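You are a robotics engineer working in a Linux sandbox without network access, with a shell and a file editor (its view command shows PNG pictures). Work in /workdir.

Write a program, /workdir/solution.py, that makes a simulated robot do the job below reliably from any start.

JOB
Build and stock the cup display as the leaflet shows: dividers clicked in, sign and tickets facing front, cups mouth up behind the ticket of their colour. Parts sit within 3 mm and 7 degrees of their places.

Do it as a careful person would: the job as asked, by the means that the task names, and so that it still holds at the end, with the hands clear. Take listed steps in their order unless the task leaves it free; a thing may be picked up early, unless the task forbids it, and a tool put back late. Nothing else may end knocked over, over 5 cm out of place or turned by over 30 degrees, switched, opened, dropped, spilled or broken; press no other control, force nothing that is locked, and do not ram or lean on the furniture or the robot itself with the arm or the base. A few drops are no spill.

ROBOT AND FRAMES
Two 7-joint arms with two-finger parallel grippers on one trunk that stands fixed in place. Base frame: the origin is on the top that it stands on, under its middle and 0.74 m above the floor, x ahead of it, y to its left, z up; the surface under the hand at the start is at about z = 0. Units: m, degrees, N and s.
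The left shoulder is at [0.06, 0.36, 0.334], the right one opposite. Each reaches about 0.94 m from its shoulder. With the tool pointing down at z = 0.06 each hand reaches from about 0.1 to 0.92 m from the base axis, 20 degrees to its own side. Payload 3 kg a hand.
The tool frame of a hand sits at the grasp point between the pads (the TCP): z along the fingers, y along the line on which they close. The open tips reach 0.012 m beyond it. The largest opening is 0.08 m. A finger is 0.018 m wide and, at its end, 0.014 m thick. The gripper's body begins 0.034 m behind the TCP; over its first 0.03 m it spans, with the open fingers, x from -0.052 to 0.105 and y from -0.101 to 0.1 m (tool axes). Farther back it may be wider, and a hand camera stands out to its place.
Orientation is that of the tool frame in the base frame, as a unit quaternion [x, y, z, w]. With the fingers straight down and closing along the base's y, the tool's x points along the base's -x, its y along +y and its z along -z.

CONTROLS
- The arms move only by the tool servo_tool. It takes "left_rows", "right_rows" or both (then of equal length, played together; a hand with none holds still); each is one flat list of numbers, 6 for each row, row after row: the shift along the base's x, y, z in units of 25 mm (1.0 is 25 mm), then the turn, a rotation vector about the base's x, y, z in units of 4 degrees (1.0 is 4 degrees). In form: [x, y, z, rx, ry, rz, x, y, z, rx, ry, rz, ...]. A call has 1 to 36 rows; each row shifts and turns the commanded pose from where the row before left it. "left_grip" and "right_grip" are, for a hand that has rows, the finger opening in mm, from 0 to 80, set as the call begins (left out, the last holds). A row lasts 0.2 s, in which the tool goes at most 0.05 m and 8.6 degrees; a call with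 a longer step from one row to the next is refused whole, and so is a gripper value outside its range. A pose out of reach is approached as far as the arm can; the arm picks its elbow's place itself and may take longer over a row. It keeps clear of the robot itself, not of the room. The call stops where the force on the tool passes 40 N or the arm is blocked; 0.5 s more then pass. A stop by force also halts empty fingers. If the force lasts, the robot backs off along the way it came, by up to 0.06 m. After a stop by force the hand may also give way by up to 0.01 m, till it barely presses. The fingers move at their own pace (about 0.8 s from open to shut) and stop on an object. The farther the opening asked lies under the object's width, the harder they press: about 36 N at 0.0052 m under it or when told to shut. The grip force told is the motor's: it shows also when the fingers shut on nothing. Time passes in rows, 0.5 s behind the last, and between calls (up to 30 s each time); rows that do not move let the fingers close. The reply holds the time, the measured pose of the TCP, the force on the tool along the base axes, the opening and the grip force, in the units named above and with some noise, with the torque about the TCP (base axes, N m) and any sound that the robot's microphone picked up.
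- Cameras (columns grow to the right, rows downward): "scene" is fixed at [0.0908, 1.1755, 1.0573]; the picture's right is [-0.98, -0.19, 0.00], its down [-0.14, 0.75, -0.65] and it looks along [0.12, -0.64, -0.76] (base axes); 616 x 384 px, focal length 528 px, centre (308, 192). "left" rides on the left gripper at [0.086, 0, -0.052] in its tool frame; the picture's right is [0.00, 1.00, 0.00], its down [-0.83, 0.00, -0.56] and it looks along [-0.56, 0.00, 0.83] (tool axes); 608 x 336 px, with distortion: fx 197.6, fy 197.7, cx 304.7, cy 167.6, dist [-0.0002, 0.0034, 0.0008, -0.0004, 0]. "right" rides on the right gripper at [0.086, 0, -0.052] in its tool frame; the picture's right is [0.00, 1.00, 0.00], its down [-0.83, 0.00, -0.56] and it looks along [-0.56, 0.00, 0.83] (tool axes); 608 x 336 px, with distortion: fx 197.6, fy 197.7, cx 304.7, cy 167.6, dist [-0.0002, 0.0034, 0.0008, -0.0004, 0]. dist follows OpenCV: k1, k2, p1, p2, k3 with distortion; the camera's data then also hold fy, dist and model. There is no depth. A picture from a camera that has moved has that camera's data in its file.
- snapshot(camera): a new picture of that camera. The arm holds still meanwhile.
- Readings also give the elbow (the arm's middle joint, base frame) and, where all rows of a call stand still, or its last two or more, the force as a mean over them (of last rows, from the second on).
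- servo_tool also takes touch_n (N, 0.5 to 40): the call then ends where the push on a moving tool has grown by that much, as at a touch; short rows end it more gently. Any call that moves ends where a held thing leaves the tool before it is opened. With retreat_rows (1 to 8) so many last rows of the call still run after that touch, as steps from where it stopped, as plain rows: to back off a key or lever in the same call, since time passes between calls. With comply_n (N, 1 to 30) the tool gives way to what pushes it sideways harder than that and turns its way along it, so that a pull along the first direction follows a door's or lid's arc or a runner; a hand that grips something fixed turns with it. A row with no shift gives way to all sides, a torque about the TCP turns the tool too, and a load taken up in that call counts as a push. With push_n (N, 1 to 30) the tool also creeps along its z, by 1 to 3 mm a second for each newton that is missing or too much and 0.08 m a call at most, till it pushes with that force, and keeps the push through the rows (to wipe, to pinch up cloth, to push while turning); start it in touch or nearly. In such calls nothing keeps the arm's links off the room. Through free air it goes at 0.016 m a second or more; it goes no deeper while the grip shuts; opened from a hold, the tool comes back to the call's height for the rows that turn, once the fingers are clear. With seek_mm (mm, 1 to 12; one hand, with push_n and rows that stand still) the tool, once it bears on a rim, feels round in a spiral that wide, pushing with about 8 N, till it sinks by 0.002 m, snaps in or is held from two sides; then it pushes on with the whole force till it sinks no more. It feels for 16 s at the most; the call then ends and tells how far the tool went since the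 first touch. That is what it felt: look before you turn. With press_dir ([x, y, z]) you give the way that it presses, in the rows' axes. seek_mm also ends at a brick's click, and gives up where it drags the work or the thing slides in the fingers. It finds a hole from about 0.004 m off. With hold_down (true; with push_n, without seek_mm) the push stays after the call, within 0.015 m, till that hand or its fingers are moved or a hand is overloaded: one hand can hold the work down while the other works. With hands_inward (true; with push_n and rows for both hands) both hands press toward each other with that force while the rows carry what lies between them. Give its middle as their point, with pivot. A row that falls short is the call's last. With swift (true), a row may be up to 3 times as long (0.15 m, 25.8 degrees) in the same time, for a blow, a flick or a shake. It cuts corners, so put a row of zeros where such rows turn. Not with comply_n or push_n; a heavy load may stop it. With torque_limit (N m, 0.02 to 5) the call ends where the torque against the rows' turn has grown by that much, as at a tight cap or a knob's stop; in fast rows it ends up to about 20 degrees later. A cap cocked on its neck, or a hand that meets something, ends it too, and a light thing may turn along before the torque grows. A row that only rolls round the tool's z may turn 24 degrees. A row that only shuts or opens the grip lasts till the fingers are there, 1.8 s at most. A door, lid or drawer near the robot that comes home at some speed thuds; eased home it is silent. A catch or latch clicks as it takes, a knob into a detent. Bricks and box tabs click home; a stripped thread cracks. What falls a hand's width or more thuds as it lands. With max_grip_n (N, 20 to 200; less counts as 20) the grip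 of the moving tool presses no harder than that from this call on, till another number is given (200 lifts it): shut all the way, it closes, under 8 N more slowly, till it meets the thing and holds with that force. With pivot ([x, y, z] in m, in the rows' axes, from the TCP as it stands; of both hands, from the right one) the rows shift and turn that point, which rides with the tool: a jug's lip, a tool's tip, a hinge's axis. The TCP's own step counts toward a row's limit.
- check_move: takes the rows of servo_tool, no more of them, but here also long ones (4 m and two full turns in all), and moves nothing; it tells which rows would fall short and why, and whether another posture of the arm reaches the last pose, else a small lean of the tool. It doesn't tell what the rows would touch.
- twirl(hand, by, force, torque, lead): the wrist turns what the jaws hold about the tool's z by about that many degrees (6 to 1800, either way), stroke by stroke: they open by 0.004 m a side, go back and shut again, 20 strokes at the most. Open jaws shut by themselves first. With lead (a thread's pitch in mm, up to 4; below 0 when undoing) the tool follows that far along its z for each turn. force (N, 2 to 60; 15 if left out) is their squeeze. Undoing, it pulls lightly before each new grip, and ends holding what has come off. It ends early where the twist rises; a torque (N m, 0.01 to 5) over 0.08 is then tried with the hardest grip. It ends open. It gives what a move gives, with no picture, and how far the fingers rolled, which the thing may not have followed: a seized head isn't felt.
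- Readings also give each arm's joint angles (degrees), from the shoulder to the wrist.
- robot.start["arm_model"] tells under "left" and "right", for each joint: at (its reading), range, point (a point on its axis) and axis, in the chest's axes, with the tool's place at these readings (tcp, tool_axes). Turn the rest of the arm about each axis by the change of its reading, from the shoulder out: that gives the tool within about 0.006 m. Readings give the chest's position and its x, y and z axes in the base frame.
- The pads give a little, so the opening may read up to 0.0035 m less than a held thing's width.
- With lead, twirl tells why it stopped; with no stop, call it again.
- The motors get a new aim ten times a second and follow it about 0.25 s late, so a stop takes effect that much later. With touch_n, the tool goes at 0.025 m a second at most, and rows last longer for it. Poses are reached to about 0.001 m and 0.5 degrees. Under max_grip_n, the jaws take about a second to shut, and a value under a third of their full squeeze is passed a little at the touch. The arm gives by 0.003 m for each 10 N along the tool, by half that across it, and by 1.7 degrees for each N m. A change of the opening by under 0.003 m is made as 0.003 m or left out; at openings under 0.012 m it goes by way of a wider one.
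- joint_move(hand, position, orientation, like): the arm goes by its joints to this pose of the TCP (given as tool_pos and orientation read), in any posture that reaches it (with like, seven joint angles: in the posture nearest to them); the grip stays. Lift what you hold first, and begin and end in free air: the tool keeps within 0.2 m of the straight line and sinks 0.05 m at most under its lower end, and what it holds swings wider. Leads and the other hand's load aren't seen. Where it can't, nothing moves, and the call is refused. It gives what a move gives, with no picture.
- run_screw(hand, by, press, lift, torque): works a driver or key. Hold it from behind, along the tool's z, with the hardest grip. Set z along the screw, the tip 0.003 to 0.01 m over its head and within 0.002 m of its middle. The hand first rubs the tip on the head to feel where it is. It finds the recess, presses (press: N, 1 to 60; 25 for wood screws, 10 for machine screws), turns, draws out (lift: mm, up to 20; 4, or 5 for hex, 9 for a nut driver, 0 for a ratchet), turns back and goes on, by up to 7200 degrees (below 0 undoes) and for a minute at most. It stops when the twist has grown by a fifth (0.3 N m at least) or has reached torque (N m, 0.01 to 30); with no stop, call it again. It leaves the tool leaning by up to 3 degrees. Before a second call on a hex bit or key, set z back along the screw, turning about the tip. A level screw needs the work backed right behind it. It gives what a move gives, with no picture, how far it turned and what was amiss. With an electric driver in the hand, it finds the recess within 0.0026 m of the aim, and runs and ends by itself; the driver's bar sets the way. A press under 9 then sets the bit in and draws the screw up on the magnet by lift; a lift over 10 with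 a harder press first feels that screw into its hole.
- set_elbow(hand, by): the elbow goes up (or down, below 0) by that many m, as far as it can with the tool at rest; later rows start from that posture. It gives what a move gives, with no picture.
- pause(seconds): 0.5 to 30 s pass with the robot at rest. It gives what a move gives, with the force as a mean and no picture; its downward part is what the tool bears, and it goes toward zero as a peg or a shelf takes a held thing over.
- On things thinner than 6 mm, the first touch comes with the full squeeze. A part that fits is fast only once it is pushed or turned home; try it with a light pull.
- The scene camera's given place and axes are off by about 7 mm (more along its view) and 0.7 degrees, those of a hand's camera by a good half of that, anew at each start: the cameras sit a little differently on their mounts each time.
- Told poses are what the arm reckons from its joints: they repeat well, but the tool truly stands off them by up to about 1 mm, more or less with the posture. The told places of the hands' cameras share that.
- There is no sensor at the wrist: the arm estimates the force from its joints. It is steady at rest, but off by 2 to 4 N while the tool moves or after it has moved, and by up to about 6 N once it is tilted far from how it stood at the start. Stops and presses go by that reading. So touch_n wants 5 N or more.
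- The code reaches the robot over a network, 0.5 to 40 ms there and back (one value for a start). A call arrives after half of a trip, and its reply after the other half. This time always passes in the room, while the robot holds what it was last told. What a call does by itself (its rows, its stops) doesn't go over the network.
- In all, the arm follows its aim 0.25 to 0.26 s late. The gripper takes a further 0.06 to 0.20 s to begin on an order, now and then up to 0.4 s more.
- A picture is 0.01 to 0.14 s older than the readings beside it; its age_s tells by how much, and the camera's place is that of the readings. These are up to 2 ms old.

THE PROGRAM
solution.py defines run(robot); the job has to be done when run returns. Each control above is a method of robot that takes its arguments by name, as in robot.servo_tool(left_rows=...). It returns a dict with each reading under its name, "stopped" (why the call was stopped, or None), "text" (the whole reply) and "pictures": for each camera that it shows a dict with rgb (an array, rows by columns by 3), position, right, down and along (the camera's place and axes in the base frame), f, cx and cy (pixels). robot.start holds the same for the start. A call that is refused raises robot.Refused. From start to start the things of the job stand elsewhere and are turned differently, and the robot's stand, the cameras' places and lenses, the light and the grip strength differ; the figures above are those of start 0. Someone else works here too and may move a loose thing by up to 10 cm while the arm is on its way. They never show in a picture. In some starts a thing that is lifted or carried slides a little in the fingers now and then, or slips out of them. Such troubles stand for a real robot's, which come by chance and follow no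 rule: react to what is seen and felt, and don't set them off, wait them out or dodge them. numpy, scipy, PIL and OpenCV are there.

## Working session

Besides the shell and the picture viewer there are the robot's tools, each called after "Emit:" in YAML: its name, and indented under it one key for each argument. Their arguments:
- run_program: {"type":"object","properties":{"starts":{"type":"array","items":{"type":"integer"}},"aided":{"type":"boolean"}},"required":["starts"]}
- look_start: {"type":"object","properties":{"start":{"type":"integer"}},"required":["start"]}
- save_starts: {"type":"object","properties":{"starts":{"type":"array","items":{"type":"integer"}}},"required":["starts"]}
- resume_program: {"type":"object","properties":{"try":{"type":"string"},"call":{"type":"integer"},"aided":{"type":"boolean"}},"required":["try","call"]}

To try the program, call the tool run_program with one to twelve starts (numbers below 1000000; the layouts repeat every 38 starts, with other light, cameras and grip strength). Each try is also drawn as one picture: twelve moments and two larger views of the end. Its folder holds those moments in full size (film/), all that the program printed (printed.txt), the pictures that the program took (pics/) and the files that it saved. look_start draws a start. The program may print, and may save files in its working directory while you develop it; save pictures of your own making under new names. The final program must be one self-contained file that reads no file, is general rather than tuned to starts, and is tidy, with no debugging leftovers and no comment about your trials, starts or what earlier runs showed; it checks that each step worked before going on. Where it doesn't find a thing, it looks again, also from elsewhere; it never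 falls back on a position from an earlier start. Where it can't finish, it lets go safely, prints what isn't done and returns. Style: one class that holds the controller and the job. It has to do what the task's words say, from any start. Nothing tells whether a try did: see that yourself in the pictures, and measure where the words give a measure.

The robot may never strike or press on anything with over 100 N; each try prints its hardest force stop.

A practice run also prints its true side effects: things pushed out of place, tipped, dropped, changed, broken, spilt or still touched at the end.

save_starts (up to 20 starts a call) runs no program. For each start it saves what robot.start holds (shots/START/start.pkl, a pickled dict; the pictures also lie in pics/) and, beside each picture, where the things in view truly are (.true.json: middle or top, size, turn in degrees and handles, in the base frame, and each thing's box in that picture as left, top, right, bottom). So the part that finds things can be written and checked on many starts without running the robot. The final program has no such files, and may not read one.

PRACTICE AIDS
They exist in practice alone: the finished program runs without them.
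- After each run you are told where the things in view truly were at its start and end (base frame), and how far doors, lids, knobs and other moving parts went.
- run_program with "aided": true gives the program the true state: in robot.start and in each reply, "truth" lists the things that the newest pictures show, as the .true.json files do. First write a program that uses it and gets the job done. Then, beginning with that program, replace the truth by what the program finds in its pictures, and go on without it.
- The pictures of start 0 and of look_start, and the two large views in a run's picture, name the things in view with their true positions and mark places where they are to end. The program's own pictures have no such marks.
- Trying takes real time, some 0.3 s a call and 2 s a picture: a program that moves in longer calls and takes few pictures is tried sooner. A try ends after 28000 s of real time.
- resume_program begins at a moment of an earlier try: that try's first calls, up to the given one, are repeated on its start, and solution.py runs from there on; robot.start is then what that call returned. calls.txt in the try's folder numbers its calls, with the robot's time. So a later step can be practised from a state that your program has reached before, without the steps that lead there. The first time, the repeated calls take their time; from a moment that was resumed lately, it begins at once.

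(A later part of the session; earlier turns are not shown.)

```bash
cd /workdir && cat src/e_motion.py src/f_look.py
```

```text
class CupDisplay:
    """The controller and the job."""

    def __init__(self, robot):
        self.robot = robot
        self.now = robot.start
        self.aim = {hand: self.tool(hand) for hand in HANDS}
        self.load = dict.fromkeys(HANDS)
        self.mounts = dict.fromkeys(HANDS, CAMERA)
        self.tray = self.rack = self.at_work = None
        self.things, self.lost, self.places, self.shunned, self.known, self.last_had = [], [], [], [], {}, {}
        self.snapped, self.just_looked, self.last_goal, self.berth = False, False, None, 0.0
        self.fixtures = [TABLE, *WALLS, *NOT_YET_SEEN]
        self.random = np.random.default_rng(0)

    # ------------------------------------------------------------ readings

    def tool(self, hand):
        return frame(self.now[f"{hand}_tool_pos"], Rotation.from_quat(self.now[f"{hand}_orientation"]).as_matrix())

    def joints(self, hand):
        return np.radians(READING_SIGN * np.array(self.now[f"{hand}_joint angles"]) + READING_ZERO)

    def opening(self, hand):
        return self.now[f"{hand}_width"]

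    # ------------------------------------------------------------ short straight moves

    def servo(self, hand, *poses, pace=0.03, rest=0, opening=None, **options):
        """Leads the tool through the poses at `pace` metres a row. False if it was stopped on the way."""
        rows, last = [], self.aim[hand]
        for pose in poses:
            move, spin = step_between(last, pose)
            count = int(np.ceil(max(norm(move) / pace, norm(spin) / min(8, 400 * pace), 1)))
            rows += [np.r_[move / 0.025, spin / 4] / count] * count
            last = pose
        rows += [np.zeros(6)] * rest
        if opening is not None:
            options[f"{hand}_grip"] = float(np.clip(opening / MM, 0, 80))
        for first in range(0, len(rows), 36):
            options[f"{hand}_rows"] = np.concatenate(rows[first:first + 36]).tolist()
            self.now = self.robot.servo_tool(**options)
            self.snapped |= any(line.startswith("heard") and "snap" in line for line in self.now["text"].splitlines())
            if self.now["stopped"] or "out of reach" in self.now["text"]:
                self.berth = min(self.berth + 2 * MM * ("robot's body" in self.now["text"]), 8 * MM)
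                self.aim[hand] = self.tool(hand)
                return False
        self.aim[hand] = self.tool(hand) if "push_n" in options else last
        return True

    def set_opening(self, hand, opening, **options):
        """Moves the fingers and waits for them. A small change, which they would leave out, goes by way of a wider one."""
        if 0 < opening < 0.07 and 0.5 * MM < abs(self.opening(hand) - opening) < 3.5 * MM and not self.load[hand]:
            self.set_opening(hand, opening + 8 * MM)
        self.servo(hand, rest=1, opening=opening, **options)
        for _ in range(4):
            before = self.opening(hand)
            if opening > 0 and abs(before - opening) < 1.5 * MM:
                return
            self.servo(hand, rest=1)
            if abs(self.opening(hand) - before) < 0.3 * MM:
                return

    # ------------------------------------------------------------ keeping clear

    def solids(self, without=()):
        held = [load.item for load in self.load.values() if load]
        standing = [item for item in self.things if not any(item is other for other in (*without, *held))]
        stray_sign = [post(*self.last_had["sign"], 0, 0.17, 0.125)] if "sign" in self.last_had else []
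        return self.fixtures + stray_sign + [row for item in standing for row in solids_of(item)]

    def on_tool(self, hand):
        load = self.load[hand]
        spheres = hand_spheres(self.opening(hand))
        return np.vstack([spheres, part_spheres(load.item.kind, load.pose)]) if load else spheres

    def slack(self, hand, joints, on_tool, solids, margin, other_joints=None):
        """How much more room each posture has than it needs."""
        centres, radii = arm_spheres(hand, joints, on_tool)
        other = OTHER[hand]
        others, other_radii = arm_spheres(
            other, self.joints(other) if other_joints is None else other_joints, self.on_tool(other))
        low, high = centres.min((0, 1)) - 0.16, centres.max((0, 1)) + 0.16
        near = ((others[0] > low) & (others[0] < high)).all(1)
        shoulder, forearm, riding = slice(0, 10), slice(22, 28), slice(len(LINK_SPHERES), None)
        margins = np.r_[np.full(len(LINK_SPHERES), ARM_MARGIN), np.full(len(on_tool), margin)]
        free, sizes = centres[:, 10:], radii[10:]
        return np.min([
            (solid_gaps(free, sizes, solids) - margins[10:]).min(1),
            solid_gaps(free, sizes, ROBOT_SOLIDS).min(1) - self.berth,
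            sphere_gaps(centres, radii, others[0, near], other_radii[near]) - ARM_MARGIN,
            sphere_gaps(centres[:, 22:], radii[22:], centres[:, shoulder], radii[shoulder]) - ARM_MARGIN,
            sphere_gaps(centres[:, riding], radii[riding], centres[:, forearm], radii[forearm]) - ARM_MARGIN], 0)

    def posture_for(self, hand, poses, on_tool, solids, margin, other_joints=None):
        """The easiest posture at the last pose from which the tool can go straight along the poses."""
        joints = postures(hand, poses[0])
        joints = joints[(limit_gap(joints) > 0.05) & (joints[:, 3] < -0.7)]
        cost = (0.25 * joints[:, 2] ** 2 + 0.15 * joints[:, 4] ** 2 + 2 * np.exp(-limit_gap(joints) / 0.15)
                + 0.15 * np.abs(joints - self.joints(hand)) @ JOINT_LEVER)
        order = np.argsort(cost)
        for batch in (order[:8:2], order[8::max(1, len(order) // 24)]):
            kept, price = joints[batch], cost[batch]
            for index, pose in enumerate(poses):
                if len(kept) and index:
                    kept, arrived = follow(hand, kept, pose)
                    good = arrived & (limit_gap(kept) > 0.04) & (kept[:, 3] < -0.65)
                    kept, price = kept[good], price[good]
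                if len(kept):
                    slack = self.slack(hand, kept, on_tool, solids, margin, other_joints)
                    kept, price = kept[slack > 0], (price + 0.3 * np.exp(-np.abs(slack) / 0.005))[slack > 0]
            if len(kept):
                return SimpleNamespace(joints=kept[price.argmin()], cost=price.min())
        return None

    # ------------------------------------------------------------ long moves

    def route(self, hand, goal, direct=False):
        """Postures that lead to the goal through free air. A direct one is sought with the tool near the straight line."""
        start, on_tool, solids = self.joints(hand), self.on_tool(hand), self.solids() + [LOW_THINGS]
        ends = np.array([start, goal])
        tight = np.minimum(self.slack(hand, ends, on_tool, solids, TRAVEL_MARGIN), 0) - 2 * MM

        def length(a, b):
            return np.abs(a - b) @ JOINT_LEVER

        def roomy(joints):
            needed = np.minimum((tight + 0.05 * length(joints[:, None], ends)).min(1), 0)
            return self.slack(hand, joints, on_tool, solids, TRAVEL_MARGIN) >= needed

        def advance(origin, target):
            """The last free posture on the straight way to the target."""
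            way = np.linspace(origin, target, int(length(origin, target) / 0.03) + 2)
            for first in range(1, len(way), 16):
                free = roomy(way[first:first + 16])
                if not free.all():
                    return way[max(first + free.argmin() - 2, 0)]
            return target

        def grow(tree, target):
            """Extends a tree of ways toward the target and returns the new way."""
            nearest = tree[length(np.array([way[-1] for way in tree]), target).argmin()]
            end = advance(nearest[-1], target)
            if length(end, nearest[-1]) < 1e-6:
                return nearest
            middle = (nearest[-1] + end) / 2
            tree += [nearest + [middle], nearest + [middle, end]]
            return tree[-1]

        def straightened(way):
            last = next(k for k in range(len(way) - 1, 0, -1) if k == 1 or advance(way[0], way[k]) is way[k]
                        and not (direct and detour(hand, [way[0], way[k]]) > detour(hand, way[:k + 1])))
            return [way[last]] + (straightened(way[last:]) if last < len(way) - 1 else [])

        trees = [[start]], [[goal]]
        for attempt in range(1 if direct else 0, 500):
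            side = attempt % 2
            if attempt == 0:
                target = start
            elif direct and attempt < 40:
                share = self.random.uniform(0.2, 0.8)
                target = start + share * (goal - start) + self.random.normal(0, 0.1 + attempt / 100, 7)
                via = shift(self.random.uniform(0, 0.1), 0, self.random.uniform(0, 0.1))
                via[:3, 3] += (1 - share, share) @ link_frames(hand, ends)[1][:, -1]
                target = follow(hand, target, frame(via[:3, 3], tool_pose(hand, target)[:3, :3]), 8)[0][0]
            elif attempt < 7:
                rise = shift(0.02 * ((attempt - 1) // 2), 0, 0.07 * ((attempt + 1) // 2))
                target = follow(hand, ends[side], rise @ tool_pose(hand, ends[side]), 6)[0][0]
            else:
                blend = self.random.dirichlet((0.5, 0.5, 0.5)) @ [start, goal, RAISED]
                target = blend + self.random.normal(0, min(0.2 + attempt / 150, 0.9), 7)
            way = grow(trees[side], np.clip(target, JOINT_LOW + 0.04, JOINT_HIGH - 0.04) if attempt else start)
            back = grow(trees[1 - side], way[-1])
            if length(way[-1], back[-1]) < 1e-6:
                whole = way + back[-2::-1]
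                return straightened(whole[::-1] if side else whole)
        raise RuntimeError(f"no free way for the {hand} arm")

    def short_route(self, hand, goal):
        """Of several routes, the one that keeps a load nearest to the straight line, and so low over the bench."""
        start, routes = self.joints(hand), [self.route(hand, goal)]
        with contextlib.suppress(RuntimeError):
            while self.load[hand] and len(routes) < 12 and detour(hand, [start, *routes[-1]]) > 0.1 + 0.01 * len(routes):
                routes.append(self.route(hand, goal, len(routes)))
        return min(routes, key=lambda way: detour(hand, [start, *way]))

    def joint_step(self, hand, start, goal):
        """One straight move in the joints, cut in two where it would swing wide or is refused."""
        pose = tool_pose(hand, goal)
        track = tool_track(hand, [start, goal])
        if (norm(track - np.linspace(track[0], track[-1], len(track))).max() < 0.12
                and track[:, 2].min() > min(track[0, 2], track[-1, 2]) - 0.03):
            with contextlib.suppress(self.robot.Refused):
                self.now = self.robot.joint_move(
                    hand=hand, position=pose[:3, 3].tolist(),
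                    orientation=Rotation.from_matrix(pose[:3, :3]).as_quat().tolist(),
                    like=((np.degrees(goal) - READING_ZERO) * READING_SIGN).tolist())
                return self.check_arrival(hand, pose)
        if np.abs(goal - start).max() < 0.15:
            self.servo(hand, pose)
            return self.check_arrival(hand, pose)
        self.joint_step(hand, start, (start + goal) / 2)
        self.joint_step(hand, (start + goal) / 2, goal)

    def check_arrival(self, hand, pose):
        arrived = not self.now["stopped"] and norm(self.tool(hand)[:3, 3] - pose[:3, 3]) < 4 * MM
        self.aim[hand] = pose if arrived else self.tool(hand)
        if not arrived:
            self.check_load(hand)
            raise RuntimeError(f"the {hand} arm was stopped on its way")

    def travel(self, hand, goal):
        self.last_goal = hand, tool_pose(hand, goal)
        if np.abs(goal - self.joints(hand)).max() > 0.02:
            for joints in self.short_route(hand, goal):
                self.joint_step(hand, self.joints(hand), joints)

    def park(self, hand):
        if np.abs(RAISED - self.joints(hand)).max() > 0.1:
            self.travel(hand, RAISED)

    def go_to(self, hand, pose):
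        """Takes the tool to a pose in free air. False if no posture reaches it."""
        on_tool = self.on_tool(hand) if self.load[hand] else hand_spheres(0.08)
        found = self.posture_for(hand, [pose], on_tool, self.solids() + [LOW_THINGS], TRAVEL_MARGIN, RAISED)
        if found:
            self.park(OTHER[hand])
            try:
                self.travel(hand, found.joints)
            except RuntimeError:
                return False
        return bool(found)

    # ------------------------------------------------------------ looking

    def look(self, hand):
        self.servo(hand, rest=1)
        picture = self.robot.snapshot(camera=hand)["pictures"][hand]
        return view_of(hand, picture, self.tool(hand), self.mounts[hand], self.opening(hand), self.on_tool(hand))

    def look_from(self, poses, hands=HANDS, enough=np.inf):
        """Pictures from those of the tool poses that an empty hand reaches, the nearer hand first."""
        views = []
        for pose in poses:
            for hand in sorted(hands, key=lambda hand: pose[1, 3] * MIRROR[hand][1]):
                if len(views) < enough and not self.load[hand] and self.go_to(hand, pose):
                    self.set_opening(hand, 0.08)
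                    views.append(self.look(hand))
                    break
        return views

    def look_over_bench(self, azimuth=0):
        spots = [(0.49, y) for y in (0.1, 0.3, 0.5, 0.7)] + [(0.3, y) for y in (0.7, 0.5, 0.3, 0.1, -0.1, -0.3, -0.5)]
        spots += [(0.49, y) for y in (-0.5, -0.3, -0.1)]
        return self.look_from([looking_at(x, y, azimuth) for x, y in spots])

    def look_round(self, x, y):
        poses = [looking_at(x + dx, y + dy, azimuth, 12, 0.36) for azimuth in (0, 60, -60)
                 for dx, dy in ((0, 0.09), (0, -0.09), (0.1, 0))]
        return self.look_from(poses, enough=3)

    def look_closely(self, x, y):
        return self.look_from([looking_at(x, y, azimuth, 32, 0.22) for azimuth in (90, -90, 0, 45, -45, 135, -135)], enough=3)

    def find_tray(self, views):
        """Adds close views of what looks most like the tray and calibrates the cameras on it. Its pose, if it is the tray."""
        def align():
            for hand in {view.hand for view in views}:
                align_by_pads([view for view in views if view.hand == hand])

        align()
        model = looks("tray")
        for _, pose in candidates(views, model.sought, *BENCH, model.yaws, 1):
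            for hand in HANDS[::-1]:
                poses = [looking_at(*pose[:2, 3], azimuth, lean, distance)
                         for lean, distance in ((20, 0.3), (35, 0.33)) for azimuth in (90, -90, 0, 45, -45, 120)]
                views += self.look_from(poses, [hand], enough=3)
            align()
            mounts, pose = calibrated(views, pose)
            if all(support([view for view in views if view.hand == hand], model.edges, pose)[0] > 0.5 for hand in HANDS):
                self.mounts = mounts
                return pose
        return None

    def survey(self):
        """Finds the tray, how the cameras sit, the parts, and what else the arms must keep off."""
        views = []
        for azimuth in (0, 45, -45):
            views += self.look_over_bench(azimuth)
            if (pose := self.find_tray(views)) is not None:
                break
        else:
            raise RuntimeError("the tray is nowhere to be seen")
        self.tray, self.at_work = thing("tray", pose), pose[:2, 3]
        self.things, self.places = [self.tray], places_in(pose)
        self.take_stock(views, *BENCH)
        if self.missing():
            views += self.look_over_bench(30)
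            self.take_stock(views, *BENCH)
        self.fixtures = [TABLE, *WALLS, *self.obstacles(views)]

    def obstacles(self, views):
        """The leaflets on their stands and the tall things of other jobs."""
        feet = []
        for fit in sightings(views, "leaflet", (self.tray.pose[0, 3] + 0.15, BENCH[0][1]), BENCH[1], 12):
            if all(norm(fit.pose[:3, 3] - foot[:3, 3]) > 0.4 for foot in feet):
                feet.append(fit.pose)
        found = [leaflet_solid(foot) for foot in feet] or NOT_YET_SEEN[1:]
        columns = columns_over(views, *BENCH)
        known = found + [row for item in self.things for row in solids_of(item)]
        strange = solid_gaps(columns * (1, 1, 0) + (0, 0, 0.01), 0.0, known) > 0.022
        return found + [post(x, y, 0, height + 0.015, 0.012) for x, y, height in columns[strange]]

    # ------------------------------------------------------------ keeping track of the parts

    def missing(self):
        return [kind for kind, count in KIT.items() if sum(item.kind == kind for item in self.things) < count]

    def take_stock(self, views, low, high):
        """Replaces what is known of the loose things between two corners of the table by what the views show."""
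        def stays(item):
            x, y = (item.stand or item).pose[:2, 3]
            return item.place or item.kind in ("tray", "holder") or not (low[0] < x < high[0] and low[1] < y < high[1])

        doubtful = [item for item in self.things if not stays(item)] + self.lost
        self.things, self.lost = [item for item in self.things if stays(item)], []
        for item in doubtful:
            if item.kind in KIT and not item.stand and (fit := measured(views, guise_of(item), item.pose)).share > 0.6:
                item.pose = fit.pose
                self.things.append(item)
        if not any(item is self.rack for item in self.things):
            for fit in sightings(views, "rack", low, high, 2)[:1]:
                self.read_rack(views, fit.pose)
        for kind, guises in (("sign", ["sign"]), ("cup", ["cup"]), ("divider", ["divider", "lying divider"])):
            fits = [fit for guise in guises if kind in self.missing() for fit in sightings(views, guise, low, high, 3 * KIT[kind])]
            for fit in sorted(fits, key=lambda fit: -fit.merit):
                if kind in self.missing() and self.unclaimed(fit.pose, (kind, "tray")):
                    self.note(views, thing(kind, fit.pose))

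    def unclaimed(self, pose, kinds):
        """Whether no known thing of these kinds stands where a part is sighted."""
        others = [row for item in self.things if item.kind in kinds for row in solids_of(item)]
        return solid_gaps(np.array([[*pose[:2, 3], 8 * MM]]), 0.0, [WALLS[0], *others])[0] > 4 * MM

    def note(self, views, item):
        """Adds a sighted part to the known things, the right way round."""
        if item.kind == "cup":
            item.colour = colour_of(views, item.pose)
        if item.kind == "ticket":
            item.pose = label_out(views, item.pose)
        if item.kind == "divider" and upright(item) and item.pose[0, 0] < 0:
            item.pose = measured(views, "divider", item.pose @ turn("z", 180)).pose
        if item.kind == "divider" and not upright(item):
            item.pose = nose_found(views, item.pose)
        if item.kind == "sign" and self.unclaimed(item.pose, ["tray"]):
            foot = apply(item.pose, (0, 0, -SIZE["sign"][2] / 2))
            self.things = [other for other in self.things if other.kind != "holder"]
            self.things.append(thing("holder", planar(*foot[:2], yaw_of(item.pose))))
        if item.kind != "cup" or item.colour:
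            self.things.append(item)

    def search_fallen(self, kind, spot):
        """Looks for a lost part round the spot where it was last had: from afar, then closely at what may be it."""
        had = [item.colour for item in self.things if item.kind == kind]
        colour = next(colour for colour in LANES if colour not in had) if kind == "ticket" else None
        name, tried = guise_of(thing(kind, np.eye(4), colour)), []
        for lead in fallen_sightings(self.look_round(*spot), name, spot, 0.14):
            where = lead.pose[:2, 3]
            if len(tried) < 4 and self.unclaimed(lead.pose, KIT) and all(norm(where - other) > 0.03 for other in tried):
                tried.append(where)
                views = self.look_closely(*where) or self.look_round(*where)
                for fit in fallen_sightings(views, name, where, 0.035):
                    if fit.merit > 0.55 and self.unclaimed(fit.pose, KIT):
                        return self.note(views, thing(kind, fit.pose, colour))

    def read_rack(self, views, pose):
        """Notes the rack and the cards in it. The tickets' prices face away from the stops."""
        def tickets(pose):
            shares = [{colour: measured(views, f"{colour} ticket", pose @ slot, (2, 1.5)).share for colour in LANES}
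                      for slot in RACK_SLOTS["ticket"]]
            return [(max(share, key=share.get), pose @ slot)
                    for slot, share in zip(RACK_SLOTS["ticket"], shares) if max(share.values()) > 0.4]

        pose = max(pose, pose @ turn("z", 180), key=lambda pose: len(tickets(pose)))
        home = self.rack.home if self.rack and norm(self.rack.home[:3, 3] - pose[:3, 3]) < 0.05 else pose
        self.rack = thing("rack", pose)
        self.rack.home = home
        self.things += [self.rack, *(thing("ticket", slot, colour, self.rack) for colour, slot in tickets(pose))]
        stops = sorted((measured(views, "stop", pose @ slot, (1.5,)).share, index) for index, slot in enumerate(RACK_SLOTS["stop"]))
        for share, index in stops[::-1]:
            if share > 0.3 and "stop" in self.missing():
                self.things.append(thing("stop", pose @ RACK_SLOTS["stop"][index], stand=self.rack))

    def look_again(self, hand, item):
        """Measures a part anew from just above it, with the camera of the hand that is to take it."""
        views = [self.look(hand)]
        whole = item.stand or item
        edges = np.vstack([moved(looks(guise_of(other)).edges, inverse(whole.pose) @ other.pose)
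                           for other in self.things if other is whole or other.stand is whole])
        pose = fitted(views, edges, whole.pose, freedom_of(whole.kind, whole.pose), (6, 4, 3, 2, 1.5))
        just_seen, self.just_looked = self.just_looked, False
        if support(views, edges, pose)[0] > 0.35:
            self.move_stand(whole, pose)
        elif not just_seen:
            raise RuntimeError(f"a {item.kind} does not show where it was")

    def check_placed(self, hand, item):
        """Whether a part that was just let go stands where it should. The depth felt in its slot vouches for a clear one."""
        if item.kind in ("divider", "stop"):
            return True
        guesses, edges = [item.pose], looks(guise_of(item)).edges
        freedom = np.eye(6)[:, (0, 1, 4)] * (1, 1, 30) if item.kind == "ticket" else freedom_of(item.kind, item.pose)
        if item.kind == "sign":
            foot = shift(z=SIZE["sign"][2] / 2)
            guesses = [item.pose @ inverse(foot) @ turn("x", lean) @ foot for lean in range(-6, 7, 2)]
        for thorough in (item.kind == "sign", True):
            views = self.look_round(*item.pose[:2, 3]) if thorough else [self.look(hand)]
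            pose = max((fitted(views, edges, guess, freedom, (5, 3, 2, 1.5)) for guess in guesses),
                       key=lambda pose: support(views, edges, pose)[1])
            if support(views, edges, pose)[0] > 0.35:
                break
        else:
            raise RuntimeError(f"a {item.kind} is not where it was let go")
        off, askew = step_between(item.pose, pose)
        true = norm(off) < TOLERANCE[item.kind] and norm(askew) < 5
        if item.kind != "ticket" or not true:
            item.pose = pose
        return true

    def review_cups(self):
        """Looks over the display and takes the cups that no longer stand true off the list of what is done."""
        views, displaced = self.look_round(*self.tray.pose[:2, 3]), False
        for place in self.places:
            if views and place.kind == "cup" and (item := place.item):
                fit = measured(views, "cup", item.pose, (5, 3, 2, 1.5))
                if fit.share < 0.35 or norm(fit.pose[:3, 3] - place.pose[:3, 3]) > 1.2 * TOLERANCE["cup"]:
                    item.pose, item.place, place.item, displaced = fit.pose, None, None, True
        return displaced
```

```bash
cd /workdir && cat src/g_handle.py
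```

```text
    # ------------------------------------------------------------ choosing a grasp

    def approach(self, hand, item, stages, clearance):
        """The posture above the last of some low tool poses, each with its opening, from which the hand reaches all."""
        key = (hand, id(item), *((np.round(tool, 4) + 0.0).tobytes() for tool, _ in stages), stages[0][1])
            if id(item) not in self.known:
                self.known[id(item)] = np.array(self.solids(without=[item]))
            self.known[key] = self.search_approach(hand, stages, self.known[id(item)], LIFT[item.kind], clearance)

    def search_approach(self, hand, stages, solids, lift, clearance):
        gap = FAR
        for tool, opening in stages:
            spheres = hand_spheres(opening)
            centres = np.array([apply(shift(z=up) @ tool, spheres[:, :3]) for up in (0, 0.008, 0.02)])
            gap = min(gap, solid_gaps(centres, spheres[:, 3], solids).min() - clearance)
            if gap < 0 or solid_gaps(centres, spheres[:, 3], ROBOT_SOLIDS).min() < self.berth:
                return None
        poses = [tool for tool, _ in stages]
        poses += [shift(z=share * lift) @ poses[-1] for share in (0.5, 1)]
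        found = self.posture_for(hand, poses, BODY_SPHERES, solids, -0.01, RAISED)
        if found:
            found.cost += np.exp(-gap / (2 * MM))
            found.cost += 2 * sum(hand == other and np.abs(pose - poses[-1]).max() < 0.05 for other, pose in self.shunned)
        return found

    def way_to_take(self, hand, item, hold):
        clearance = min(1 * MM, (hold.opening - hold.width) / 2 - 1.5 * MM)
        if item.kind == "cup" or not upright(item):
            clearance = -0.5 * MM
        return self.approach(hand, item, [(item.pose @ hold.pose, hold.opening)], clearance)

    def way_to_leave(self, hand, item, hold, place):
        """The cheapest way to leave the part at the place: its end pose, its leading side and the posture above."""
        ways, opening = [], hold.release if place.slotted or item.kind == "cup" else hold.width + 16 * MM
        for end, side in itertools.product(alike(item.kind, place.pose), hold.sides if place.slotted else (0,)):
            stages = [(shift(z=hold.drop * abs(side)) @ end @ hold.pose, opening)]
            if side:
                entries = [pitched(item.kind, side, along, 0, sink, ENTRY_PITCH[item.kind])
                           for along, sink in ((0, 4 * MM), (RIM_TOUCH, 2.5 * MM))]
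                stages += [(end @ entry @ hold.pose, hold.width) for entry in entries]
            if side and item.kind == "divider":
                stages.insert(0, (fingertip_on(end, hold), 0))
            way = self.approach(hand, item, stages, -0.5 * MM if hold.drop else 0.5 * MM)
            if way:
                ways.append(SimpleNamespace(hand=hand, hold=hold, end=end, side=side, opening=opening, **vars(way)))
        return min(ways, key=lambda way: way.cost, default=None)

    def plan_transfer(self, item, place, bound=np.inf):
        """The cheapest way in which one hand takes an upright part and leaves it at the place."""
        best = None
        for hold, hand in itertools.product(grasps_from_above(item.kind) if upright(item) else (), HANDS):
            if hold.cost + 1.0 > bound:
                break
            leave = self.way_to_leave(hand, item, hold, place)
            take = leave and hold.cost + leave.cost < bound and self.way_to_take(hand, item, hold)
            cost = take and hold.cost + take.cost + leave.cost + 4 * max(detour(hand, [take.joints, leave.joints]) - 0.08, 0)
            if take and cost < bound:
                bound = cost
                best = SimpleNamespace(item=item, place=place, hand=hand, hold=hold, joints=take.joints,
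                                       meeting=None, leave=leave, cost=bound)
        return best

    def plan_meeting(self, giver, item, first, second, picked):
        """Where in the air, and in which postures, one hand can pass a part to the other from the posture `picked`."""
        taker, solids = OTHER[giver], self.solids(without=[item]) + [LOW_THINGS]
        back, best = shift(z=-BACK_OFF), None
        loaded = np.vstack([hand_spheres(first.opening), part_spheres(item.kind, inverse(first.pose))])
        for pose in meeting_poses(giver, first, second, item.pose[1, 3]):
            spheres = np.vstack([hand_spheres(second.wide), part_spheres(item.kind, inverse(second.pose))])
            if solid_gaps(apply(pose @ second.pose, spheres[:, :3]), spheres[:, 3], solids).min() < TRAVEL_MARGIN:
                continue
            give = self.posture_for(giver, [pose @ first.pose @ back, pose @ first.pose], loaded, solids, TRAVEL_MARGIN, RAISED)
            take = give and self.posture_for(taker, [pose @ second.pose, pose @ second.pose @ back],
                                             WRIST_SPHERE, solids, TRAVEL_MARGIN, give.joints)
            if take and give.cost + take.cost < 3:
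                cost = give.cost + take.cost + 10 * detour(giver, [picked, give.joints]) + 5 * pose[2, 3]
                if not best or cost < best.cost:
                    best = SimpleNamespace(give=give.joints, take=take.joints, cost=cost)
            if best and best.cost < 3.5:
                break
        return best

    def plan_handover(self, item, place, bound=np.inf):
        """A way in which one hand picks up a fallen part and the other takes it over by its top."""
        if upright(item):
            return None
        takes = [(hand, hold, self.way_to_take(hand, item, hold))
                 for hold, hand in itertools.product(grasps_when_fallen(item), HANDS)]
        takes = sorted((take for take in takes if take[2]), key=lambda take: take[1].cost + take[2].cost)
        for hand, first, take in takes:
            cost = first.cost + take.cost
            for second in grasps_from_above(item.kind) if cost < bound else ():
                leave = hands_apart(first, second) and self.way_to_leave(OTHER[hand], item, second, place)
                meeting = leave and self.plan_meeting(hand, item, first, second, take.joints)
                if meeting:
                    return SimpleNamespace(item=item, place=place, hand=hand, hold=first, joints=take.joints,
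                                           meeting=meeting, leave=leave, cost=cost)
        return None

    def resting_spots(self, item):
        """Clear spots in and around the tray on which a part can stand for a while."""
        spots = [(x, y, 0) for x, y in ((0.15, -0.08), (0.15, 0), (0.15, 0.08), (0, -0.18), (0, 0.18), (0.08, 0.2), (0, 0.25))]
        spots += [(x, y, SEAT) for y in LANES.values() for x in (-0.03, 0.03)]
        others = self.solids(without=[item])[1:]
        for (x, y, z), yaw in itertools.product(spots, (0, 90, 180, 270)):
            pose = self.tray.pose @ planar(x, y, yaw, z + SIZE[item.kind][2] / 2)
            spheres = part_spheres(item.kind, shift(z=0.02) @ pose)
            if solid_gaps(spheres[:, :3], spheres[:, 3], others).min() > 10 * MM:
                yield SimpleNamespace(pose=pose, slotted=False)

    def plan_regrasp(self, item, place, bound=np.inf):
        """A way to stand a part on a spot from which it can be taken anew and brought to its place."""
        best, pose = None, item.pose
        for spot in self.resting_spots(item):
            item.pose = spot.pose
            second = self.plan_transfer(item, place, bound - 1.0)
            item.pose = pose
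            first = second and (self.plan_transfer if upright(item) else self.plan_handover)(item, spot, bound - second.cost)
            if first:
                best, bound = first, first.cost + second.cost - 0.3
                best.cost += second.cost
        return best

    def ways_to_take(self, item):
        for hold, hand in itertools.product(grasps_from_above(item.kind), HANDS):
            way = self.way_to_take(hand, item, hold)
            if way and way.cost < 3:
                yield SimpleNamespace(item=item, hand=hand, hold=hold, joints=way.joints)

    def move_stand(self, stand, pose):
        """Notes that a rack or holder now stands elsewhere, with the parts in it."""
        for item in self.things:
            if item.stand is stand:
                item.pose = pose @ inverse(stand.pose) @ item.pose
        stand.pose, self.known = pose, {}

    def plan_drag(self, rack):
        """If a card is out of reach, a way to draw the rack a little by another, so that all are within reach."""
        cards = [item for item in self.things if item.stand is rack]
        self.known, here = {}, rack.pose
        reachable = [card for card in cards if next(self.ways_to_take(card), None)]
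        if len(reachable) in (0, len(cards)):
            return None
        handles = [way for card in reachable for way in itertools.islice(self.ways_to_take(card), 4)]
        others, plan = self.solids(without=[rack, *cards])[1:], None
        for distance, angle in itertools.product((0.025, 0.04), (0, 40, -40, 75, -75, 110)):
            step = apply(turn("z", angle), (distance, 0, 0)) + rack.home[:3, 3] - here[:3, 3]
            spheres = part_spheres("rack", frame(step) @ here)
            if not plan and solid_gaps(spheres[:, :3], spheres[:, 3], others).min() > 3 * MM:
                self.move_stand(rack, frame(step) @ here)
                if all(next(self.ways_to_take(card), None) for card in cards):
                    plan = next((way for way in handles if self.way_to_take(way.hand, way.item, way.hold)), None)
                if plan:
                    plan.step = step
                self.move_stand(rack, here)
        return plan

    def vacant(self, place, item):
        """Whether no other loose part lies on the place."""
        others = [row for other in self.things if other.kind in KIT and not other.place and other is not item
                  for row in solids_of(other)]
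        spheres = part_spheres(item.kind, place.pose)
        return solid_gaps(spheres[:, :3], spheres[:, 3], [WALLS[0], *others]).min() > 0

    def open_places(self, kind):
        return [place for place in self.places if place.kind == kind and not place.item]

    def plan_next(self, kind):
        """The plan for the next part of a kind. The middle lane's card should not go in last, for want of room."""
        places = self.open_places(kind)
        if kind in ("stop", "ticket"):
            first = [place for place in places if place.lane == 0 or len(places) != 2]
        else:
            first = places[:1]
        later = [place for place in places if not any(place is other for other in first)]
        loose = [item for item in self.things if item.kind == kind and not item.place]
        self.known = {}
        for places, (planner, good_enough) in itertools.product(
                (first, later), ((self.plan_transfer, 2), (self.plan_handover, 2), (self.plan_regrasp, 6))):
            best = None
            if planner == self.plan_regrasp:
                middle = np.mean([item.pose[:3, 3] for item in loose] or [np.zeros(3)], 0)
                loose.sort(key=lambda item: norm(item.pose[:3, 3] - middle))
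            for place, item in itertools.product(places, loose):
                if item.colour == place.colour and self.vacant(place, item) and not (best and best.cost < good_enough):
                    best = planner(item, place, best.cost if best else np.inf) or best
            if best:
                return best
        raise RuntimeError(f"no way to bring a {kind} to its place")
```

```bash
cd /workdir && cat src/h_insert.py src/i_job.py z_run.py
```

```text
    # ------------------------------------------------------------ taking and leaving

    def grip(self, hand, item, hold):
        """Shuts the fingers on a part. False if they end at another width than its own."""
        before = self.opening(hand)
        self.set_opening(hand, 0, max_grip_n=hold.force)
        self.load[hand] = SimpleNamespace(item=item, hold=hold, pose=inverse(hold.pose))
        if not self.holds(hand):
            self.load[hand] = None
            self.set_opening(hand, before)
        return bool(self.load[hand])

    def holds(self, hand):
        width = self.load[hand].hold.width
        return max(width - 12 * MM, width / 2) < self.opening(hand) < width + 2.5 * MM

    def check_load(self, hand):
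        if self.load[hand] and not self.holds(hand):
            load, item, self.load[hand] = self.load[hand], self.load[hand].item, None
            self.at_work = self.last_had[item.kind] = (self.tool(hand) @ load.pose)[:2, 3]
            self.things, self.lost = [other for other in self.things if other is not item], [item]
            raise RuntimeError(f"a {item.kind} slipped out of the {hand} hand")

    def rise(self, hand, height):
        self.servo(hand, shift(z=min(height, 0.02)) @ self.aim[hand], pace=5 * MM)
        if height > 0.02:
            self.servo(hand, shift(z=height - 0.02) @ self.aim[hand])

    def reach_down(self, hand, tool, hold):
        """Lowers the open hand round a part. Where the fingers have little room, they feel for the gap."""
        narrow = hold.opening - hold.width < 4 * MM
        for aside in PROBES if narrow else PROBES[:1]:
            goal = tool @ shift(y=aside)
            if not self.servo(hand, shift(z=0.02 if narrow else 0.035) @ goal, touch_n=12):
                return False
            self.servo(hand, goal, touch_n=5 if narrow else 8, pace=3 * MM)
            if norm(self.tool(hand)[:3, 3] - goal[:3, 3]) < 2.5 * MM:
                return True
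            if not self.now["stopped"]:
                return False
            self.rise(hand, 4 * MM)
        return False

    def take_hold(self, plan):
        hand, item, hold = plan.hand, plan.item, plan.hold
        self.at_work = item.pose[:2, 3]
        self.park(OTHER[hand])
        self.set_opening(hand, hold.opening)
        self.travel(hand, plan.joints)
        self.look_again(hand, item)
        reached = self.reach_down(hand, item.pose @ hold.pose, hold)
        if reached and not upright(item) and self.feel(hand, shift(z=-4 * MM) @ self.aim[hand]):
            self.rise(hand, 1 * MM)
        if not (reached and self.grip(hand, item, hold)):
            self.rise(hand, LIFT[item.kind])
            raise RuntimeError(f"the {hand} hand missed a {item.kind}")

    def pick(self, plan):
        self.take_hold(plan)
        self.rise(plan.hand, LIFT[plan.item.kind])
        self.check_load(plan.hand)

    def drag(self, plan):
        hand, rack = plan.hand, plan.item.stand
        self.take_hold(plan)
        start = self.tool(hand)[:3, 3]
        self.servo(hand, frame(plan.step) @ self.aim[hand], touch_n=12, pace=4 * MM)
        self.move_stand(rack, frame((self.tool(hand)[:3, 3] - start) * (1, 1, 0)) @ rack.pose)
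        self.set_opening(hand, plan.hold.release)
        self.load[hand] = None
        self.rise(hand, LIFT[plan.item.kind])

    def hand_over(self, plan):
        giver, taker, second = plan.hand, plan.leave.hand, plan.leave.hold
        self.travel(giver, plan.meeting.give)
        self.check_load(giver)
        self.set_opening(taker, second.wide)
        self.travel(taker, plan.meeting.take)
        tool = self.tool(giver) @ self.load[giver].pose @ second.pose
        taken = self.servo(taker, tool, touch_n=8, pace=5 * MM) and self.grip(taker, plan.item, second)
        leaving = giver if taken else taker
        if taken:
            self.set_opening(giver, plan.hold.opening)
            self.load[giver] = None
        self.servo(leaving, self.aim[leaving] @ shift(z=-BACK_OFF), pace=0.01)
        self.park(leaving)
        if not taken:
            raise RuntimeError(f"the {taker} hand missed the {plan.item.kind} in the other hand")

    def feel(self, hand, goal):
        """Lowers the tool to the goal. True if it bears on something first, which one more short step has to confirm."""
        while not self.servo(hand, goal, touch_n=5, pace=1.2 * MM):
            here = self.tool(hand)
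            if not self.now["stopped"]:
                raise RuntimeError(f"the {hand} arm fell short")
            self.servo(hand, shift(z=-2 * MM) @ here, rest=1)
            self.check_load(hand)
            if here[2, 3] - self.tool(hand)[2, 3] < 1 * MM:
                self.servo(hand, here)
                return True
            if self.tool(hand)[2, 3] < goal[2, 3]:
                break
        return False

    def insert(self, hand, end, side):
        """Sets one lower corner into the slot, slides it to the slot's end, levels the part and lowers it."""
        load = self.load[hand]
        kind, pitch = load.item.kind, ENTRY_PITCH[load.item.kind]

        def tool_at(along, across, sink, pitch=pitch, wag=0.0):
            return end @ pitched(kind, side, along, across, sink, pitch, wag) @ inverse(load.pose)

        def felt():
            return slot_offsets(kind, side, inverse(end) @ self.tool(hand) @ load.pose)

        # The part may have slid in the fingers: a touch beyond the slot's end tells how low it hangs.
        if not self.servo(hand, tool_at(RIM_TOUCH, 0, -20 * MM), touch_n=12):
            raise RuntimeError(f"the {kind} met something above its slot")
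        if self.feel(hand, tool_at(RIM_TOUCH, 0, 2.5 * MM)):
            load.pose = load.pose @ shift(z=felt()[2])
        for across in PROBES:
            self.servo(hand, tool_at(*felt()[:2], -3 * MM), tool_at(-ENTRY_INSET, across, -3 * MM), pace=3 * MM)
            if not self.feel(hand, tool_at(-ENTRY_INSET, across, 4 * MM)) or felt()[2] > 2 * MM:
                break
        else:
            raise RuntimeError(f"the {kind} did not find its slot")
        sink = min(felt()[2] - 0.5 * MM, 3.5 * MM)
        for _ in range(3):
            unhindered = self.servo(hand, tool_at(6.5 * MM, across, sink), touch_n=5, pace=1 * MM)
            if felt()[0] > -1.5 * MM:
                break
        if unhindered and kind != "sign":
            raise RuntimeError(f"the {kind} did not meet the end of its slot")
        along = felt()[0]
        self.servo(hand, tool_at(along, across, sink, 0), pace=2 * MM)
        if kind == "sign":
            # Left upright it might fall back in its wide slot, so it is leant on the front lip.
            across += 3.2 * MM
            self.servo(hand, tool_at(along, across, sink, 0), pace=2 * MM)
        bottom = SLOT_DEPTH - load.hold.drop
        self.feel(hand, tool_at(along - 0.3 * MM, across, bottom + (0 if load.hold.drop else 3 * MM), 0))
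        enough = 3 * MM if kind == "divider" else max(bottom - 4 * MM, 5.5 * MM)
        if felt()[2] > enough:
            return
        # The trailing corner hangs on the slot's lip: it is wagged from side to side under a light push.
        along, across, _ = felt()
        for wag in WAGS:
            self.servo(hand, tool_at(along, across, min(felt()[2] + 2.5 * MM, bottom + MM), 0, wag), pace=1.5 * MM, rest=2)
            if felt()[2] > enough + 0.5 * MM:
                self.feel(hand, tool_at(along, across, bottom, 0))
                return
        raise RuntimeError(f"the {kind} jams in its slot")

    def click_in(self, hand, leave):
        """Presses on a divider with one shut finger, ever harder, until it is heard to snap home."""
        tool = fingertip_on(leave.end, leave.hold)
        self.set_opening(hand, 0, max_grip_n=200)
        self.servo(hand, shift(z=0.012) @ tool, touch_n=12)
        if self.feel(hand, shift(z=-4 * MM) @ tool):
            touching = min(self.tool(hand), tool, key=lambda pose: pose[2, 3])
            for depth in np.arange(4, 17, 1.5) * MM:
                if self.snapped or not self.servo(hand, shift(z=-depth) @ touching, pace=2 * MM, rest=2):
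                    break
        self.servo(hand, shift(z=0.05) @ tool, pace=0.01)
        if not self.snapped:
            raise RuntimeError("a divider did not click in")

    def set_down(self, hand, end):
        tool = end @ inverse(self.load[hand].pose)
        if not self.servo(hand, shift(z=0.02) @ tool, touch_n=8, pace=0.01):
            raise RuntimeError("the part met something above its place")
        self.feel(hand, shift(z=-3 * MM) @ tool)

    def put(self, leave):
        hand = leave.hand
        item = self.load[hand].item
        self.travel(hand, leave.joints)
        self.at_work = leave.end[:2, 3]
        self.check_load(hand)
        if leave.side:
            self.insert(hand, leave.end, leave.side)
        else:
            self.set_down(hand, leave.end)
        self.set_opening(hand, leave.opening)
        self.load[hand], item.pose, item.stand = None, leave.end, None
        self.rise(hand, LIFT[item.kind])

    def put_back(self, hand):
        """Frees a hand that could not finish: the part goes back to where it was, or onto a clear spot."""
        item, hold = self.load[hand].item, self.load[hand].hold
        origin = [] if item.stand else [SimpleNamespace(pose=item.pose, slotted=item.kind == "sign")]
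        self.known = {}
        for spot in itertools.chain(origin, self.resting_spots(item)):
            if leave := self.way_to_leave(hand, item, hold, spot):
                return self.put(leave)
        raise RuntimeError(f"there is nowhere to leave the {item.kind}")

    def carry_out(self, plan):
        item, leave = plan.item, plan.leave
        self.pick(plan)
        if plan.meeting:
            self.hand_over(plan)
        self.snapped = False
        self.put(leave)
        final = any(plan.place is place for place in self.places)
        if final and item.kind == "divider" and not self.snapped:
            self.click_in(leave.hand, leave)
        if self.check_placed(leave.hand, item) and final:
            plan.place.item, item.place = item, plan.place

    # ------------------------------------------------------------ the job

    def free_hands(self):
        """Gets the hands clear and empty."""
        for hand in HANDS:
            self.servo(hand, rest=2)
            if self.tool(hand)[2, 3] < 0.1 or self.load[hand]:
                self.rise(hand, 0.05)
            with contextlib.suppress(RuntimeError):
                self.check_load(hand)
            if self.load[hand]:
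                self.put_back(hand)

    def recover(self):
        """Frees the hands and looks where things are now: round the place of the setback, then all over the bench."""
        x, y = self.at_work
        self.free_hands()
        self.take_stock(self.look_round(x, y), (x - 0.16, y - 0.16), (x + 0.16, y + 0.16))
        for kind in self.missing():
            self.search_fallen(kind, self.last_had.setdefault(kind, np.array([x, y])))
        if self.missing():
            self.take_stock(self.look_over_bench(self.random.uniform(-40, 40)), *BENCH)
        self.last_had = {kind: spot for kind, spot in self.last_had.items() if kind in self.missing()}
        self.just_looked = True

    def do_step(self, kind):
        """Brings the parts of one kind to their places, with a few attempts for each."""
        attempts, upset = 0, False
        while (left := len(self.open_places(kind))) and attempts < ATTEMPTS:
            try:
                if upset:
                    self.recover()
                upset = False
                if kind in ("stop", "ticket") and self.rack and (drag := self.plan_drag(self.rack)):
                    self.drag(drag)
                self.carry_out(self.plan_next(kind))
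            except (RuntimeError, self.robot.Refused) as setback:
                print(f"Setback: {setback}.")
                self.shunned.append(self.last_goal)
                upset = True
            attempts += 1
            if len(self.open_places(kind)) < left:
                attempts, self.berth, self.shunned = 0, 0.0, []
        if upset:
            self.free_hands()

    def withdraw(self, hand):
        """Lowers whatever the hand still holds until it bears on something, lets go and raises the arm."""
        if self.load[hand]:
            self.servo(hand, shift(z=-self.tool(hand)[2, 3]) @ self.aim[hand], touch_n=6)
            self.set_opening(hand, self.opening(hand) + 12 * MM)
            self.load[hand] = None
        if self.tool(hand)[2, 3] < 0.1:
            self.rise(hand, 0.08)
        self.park(hand)

    def run(self):
        try:
            self.survey()
            for kind in KIT:
                self.do_step(kind)
                for _ in range(2 if kind in ("cup", "sign") else 0):
                    if not self.review_cups():
                        break
                    self.do_step("cup")
        except (RuntimeError, self.robot.Refused) as failure:
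            print(f"Stopping: {failure}.")
        for hand in HANDS:
            with contextlib.suppress(RuntimeError, self.robot.Refused):
                self.withdraw(hand)
        left = [" ".join(filter(None, (place.colour, place.kind))) for place in self.places if not place.item]
        print("The display is built and stocked." if self.places and not left else f"Not done: {', '.join(left) or 'all'}.")


def run(robot):
    CupDisplay(robot).run()
```

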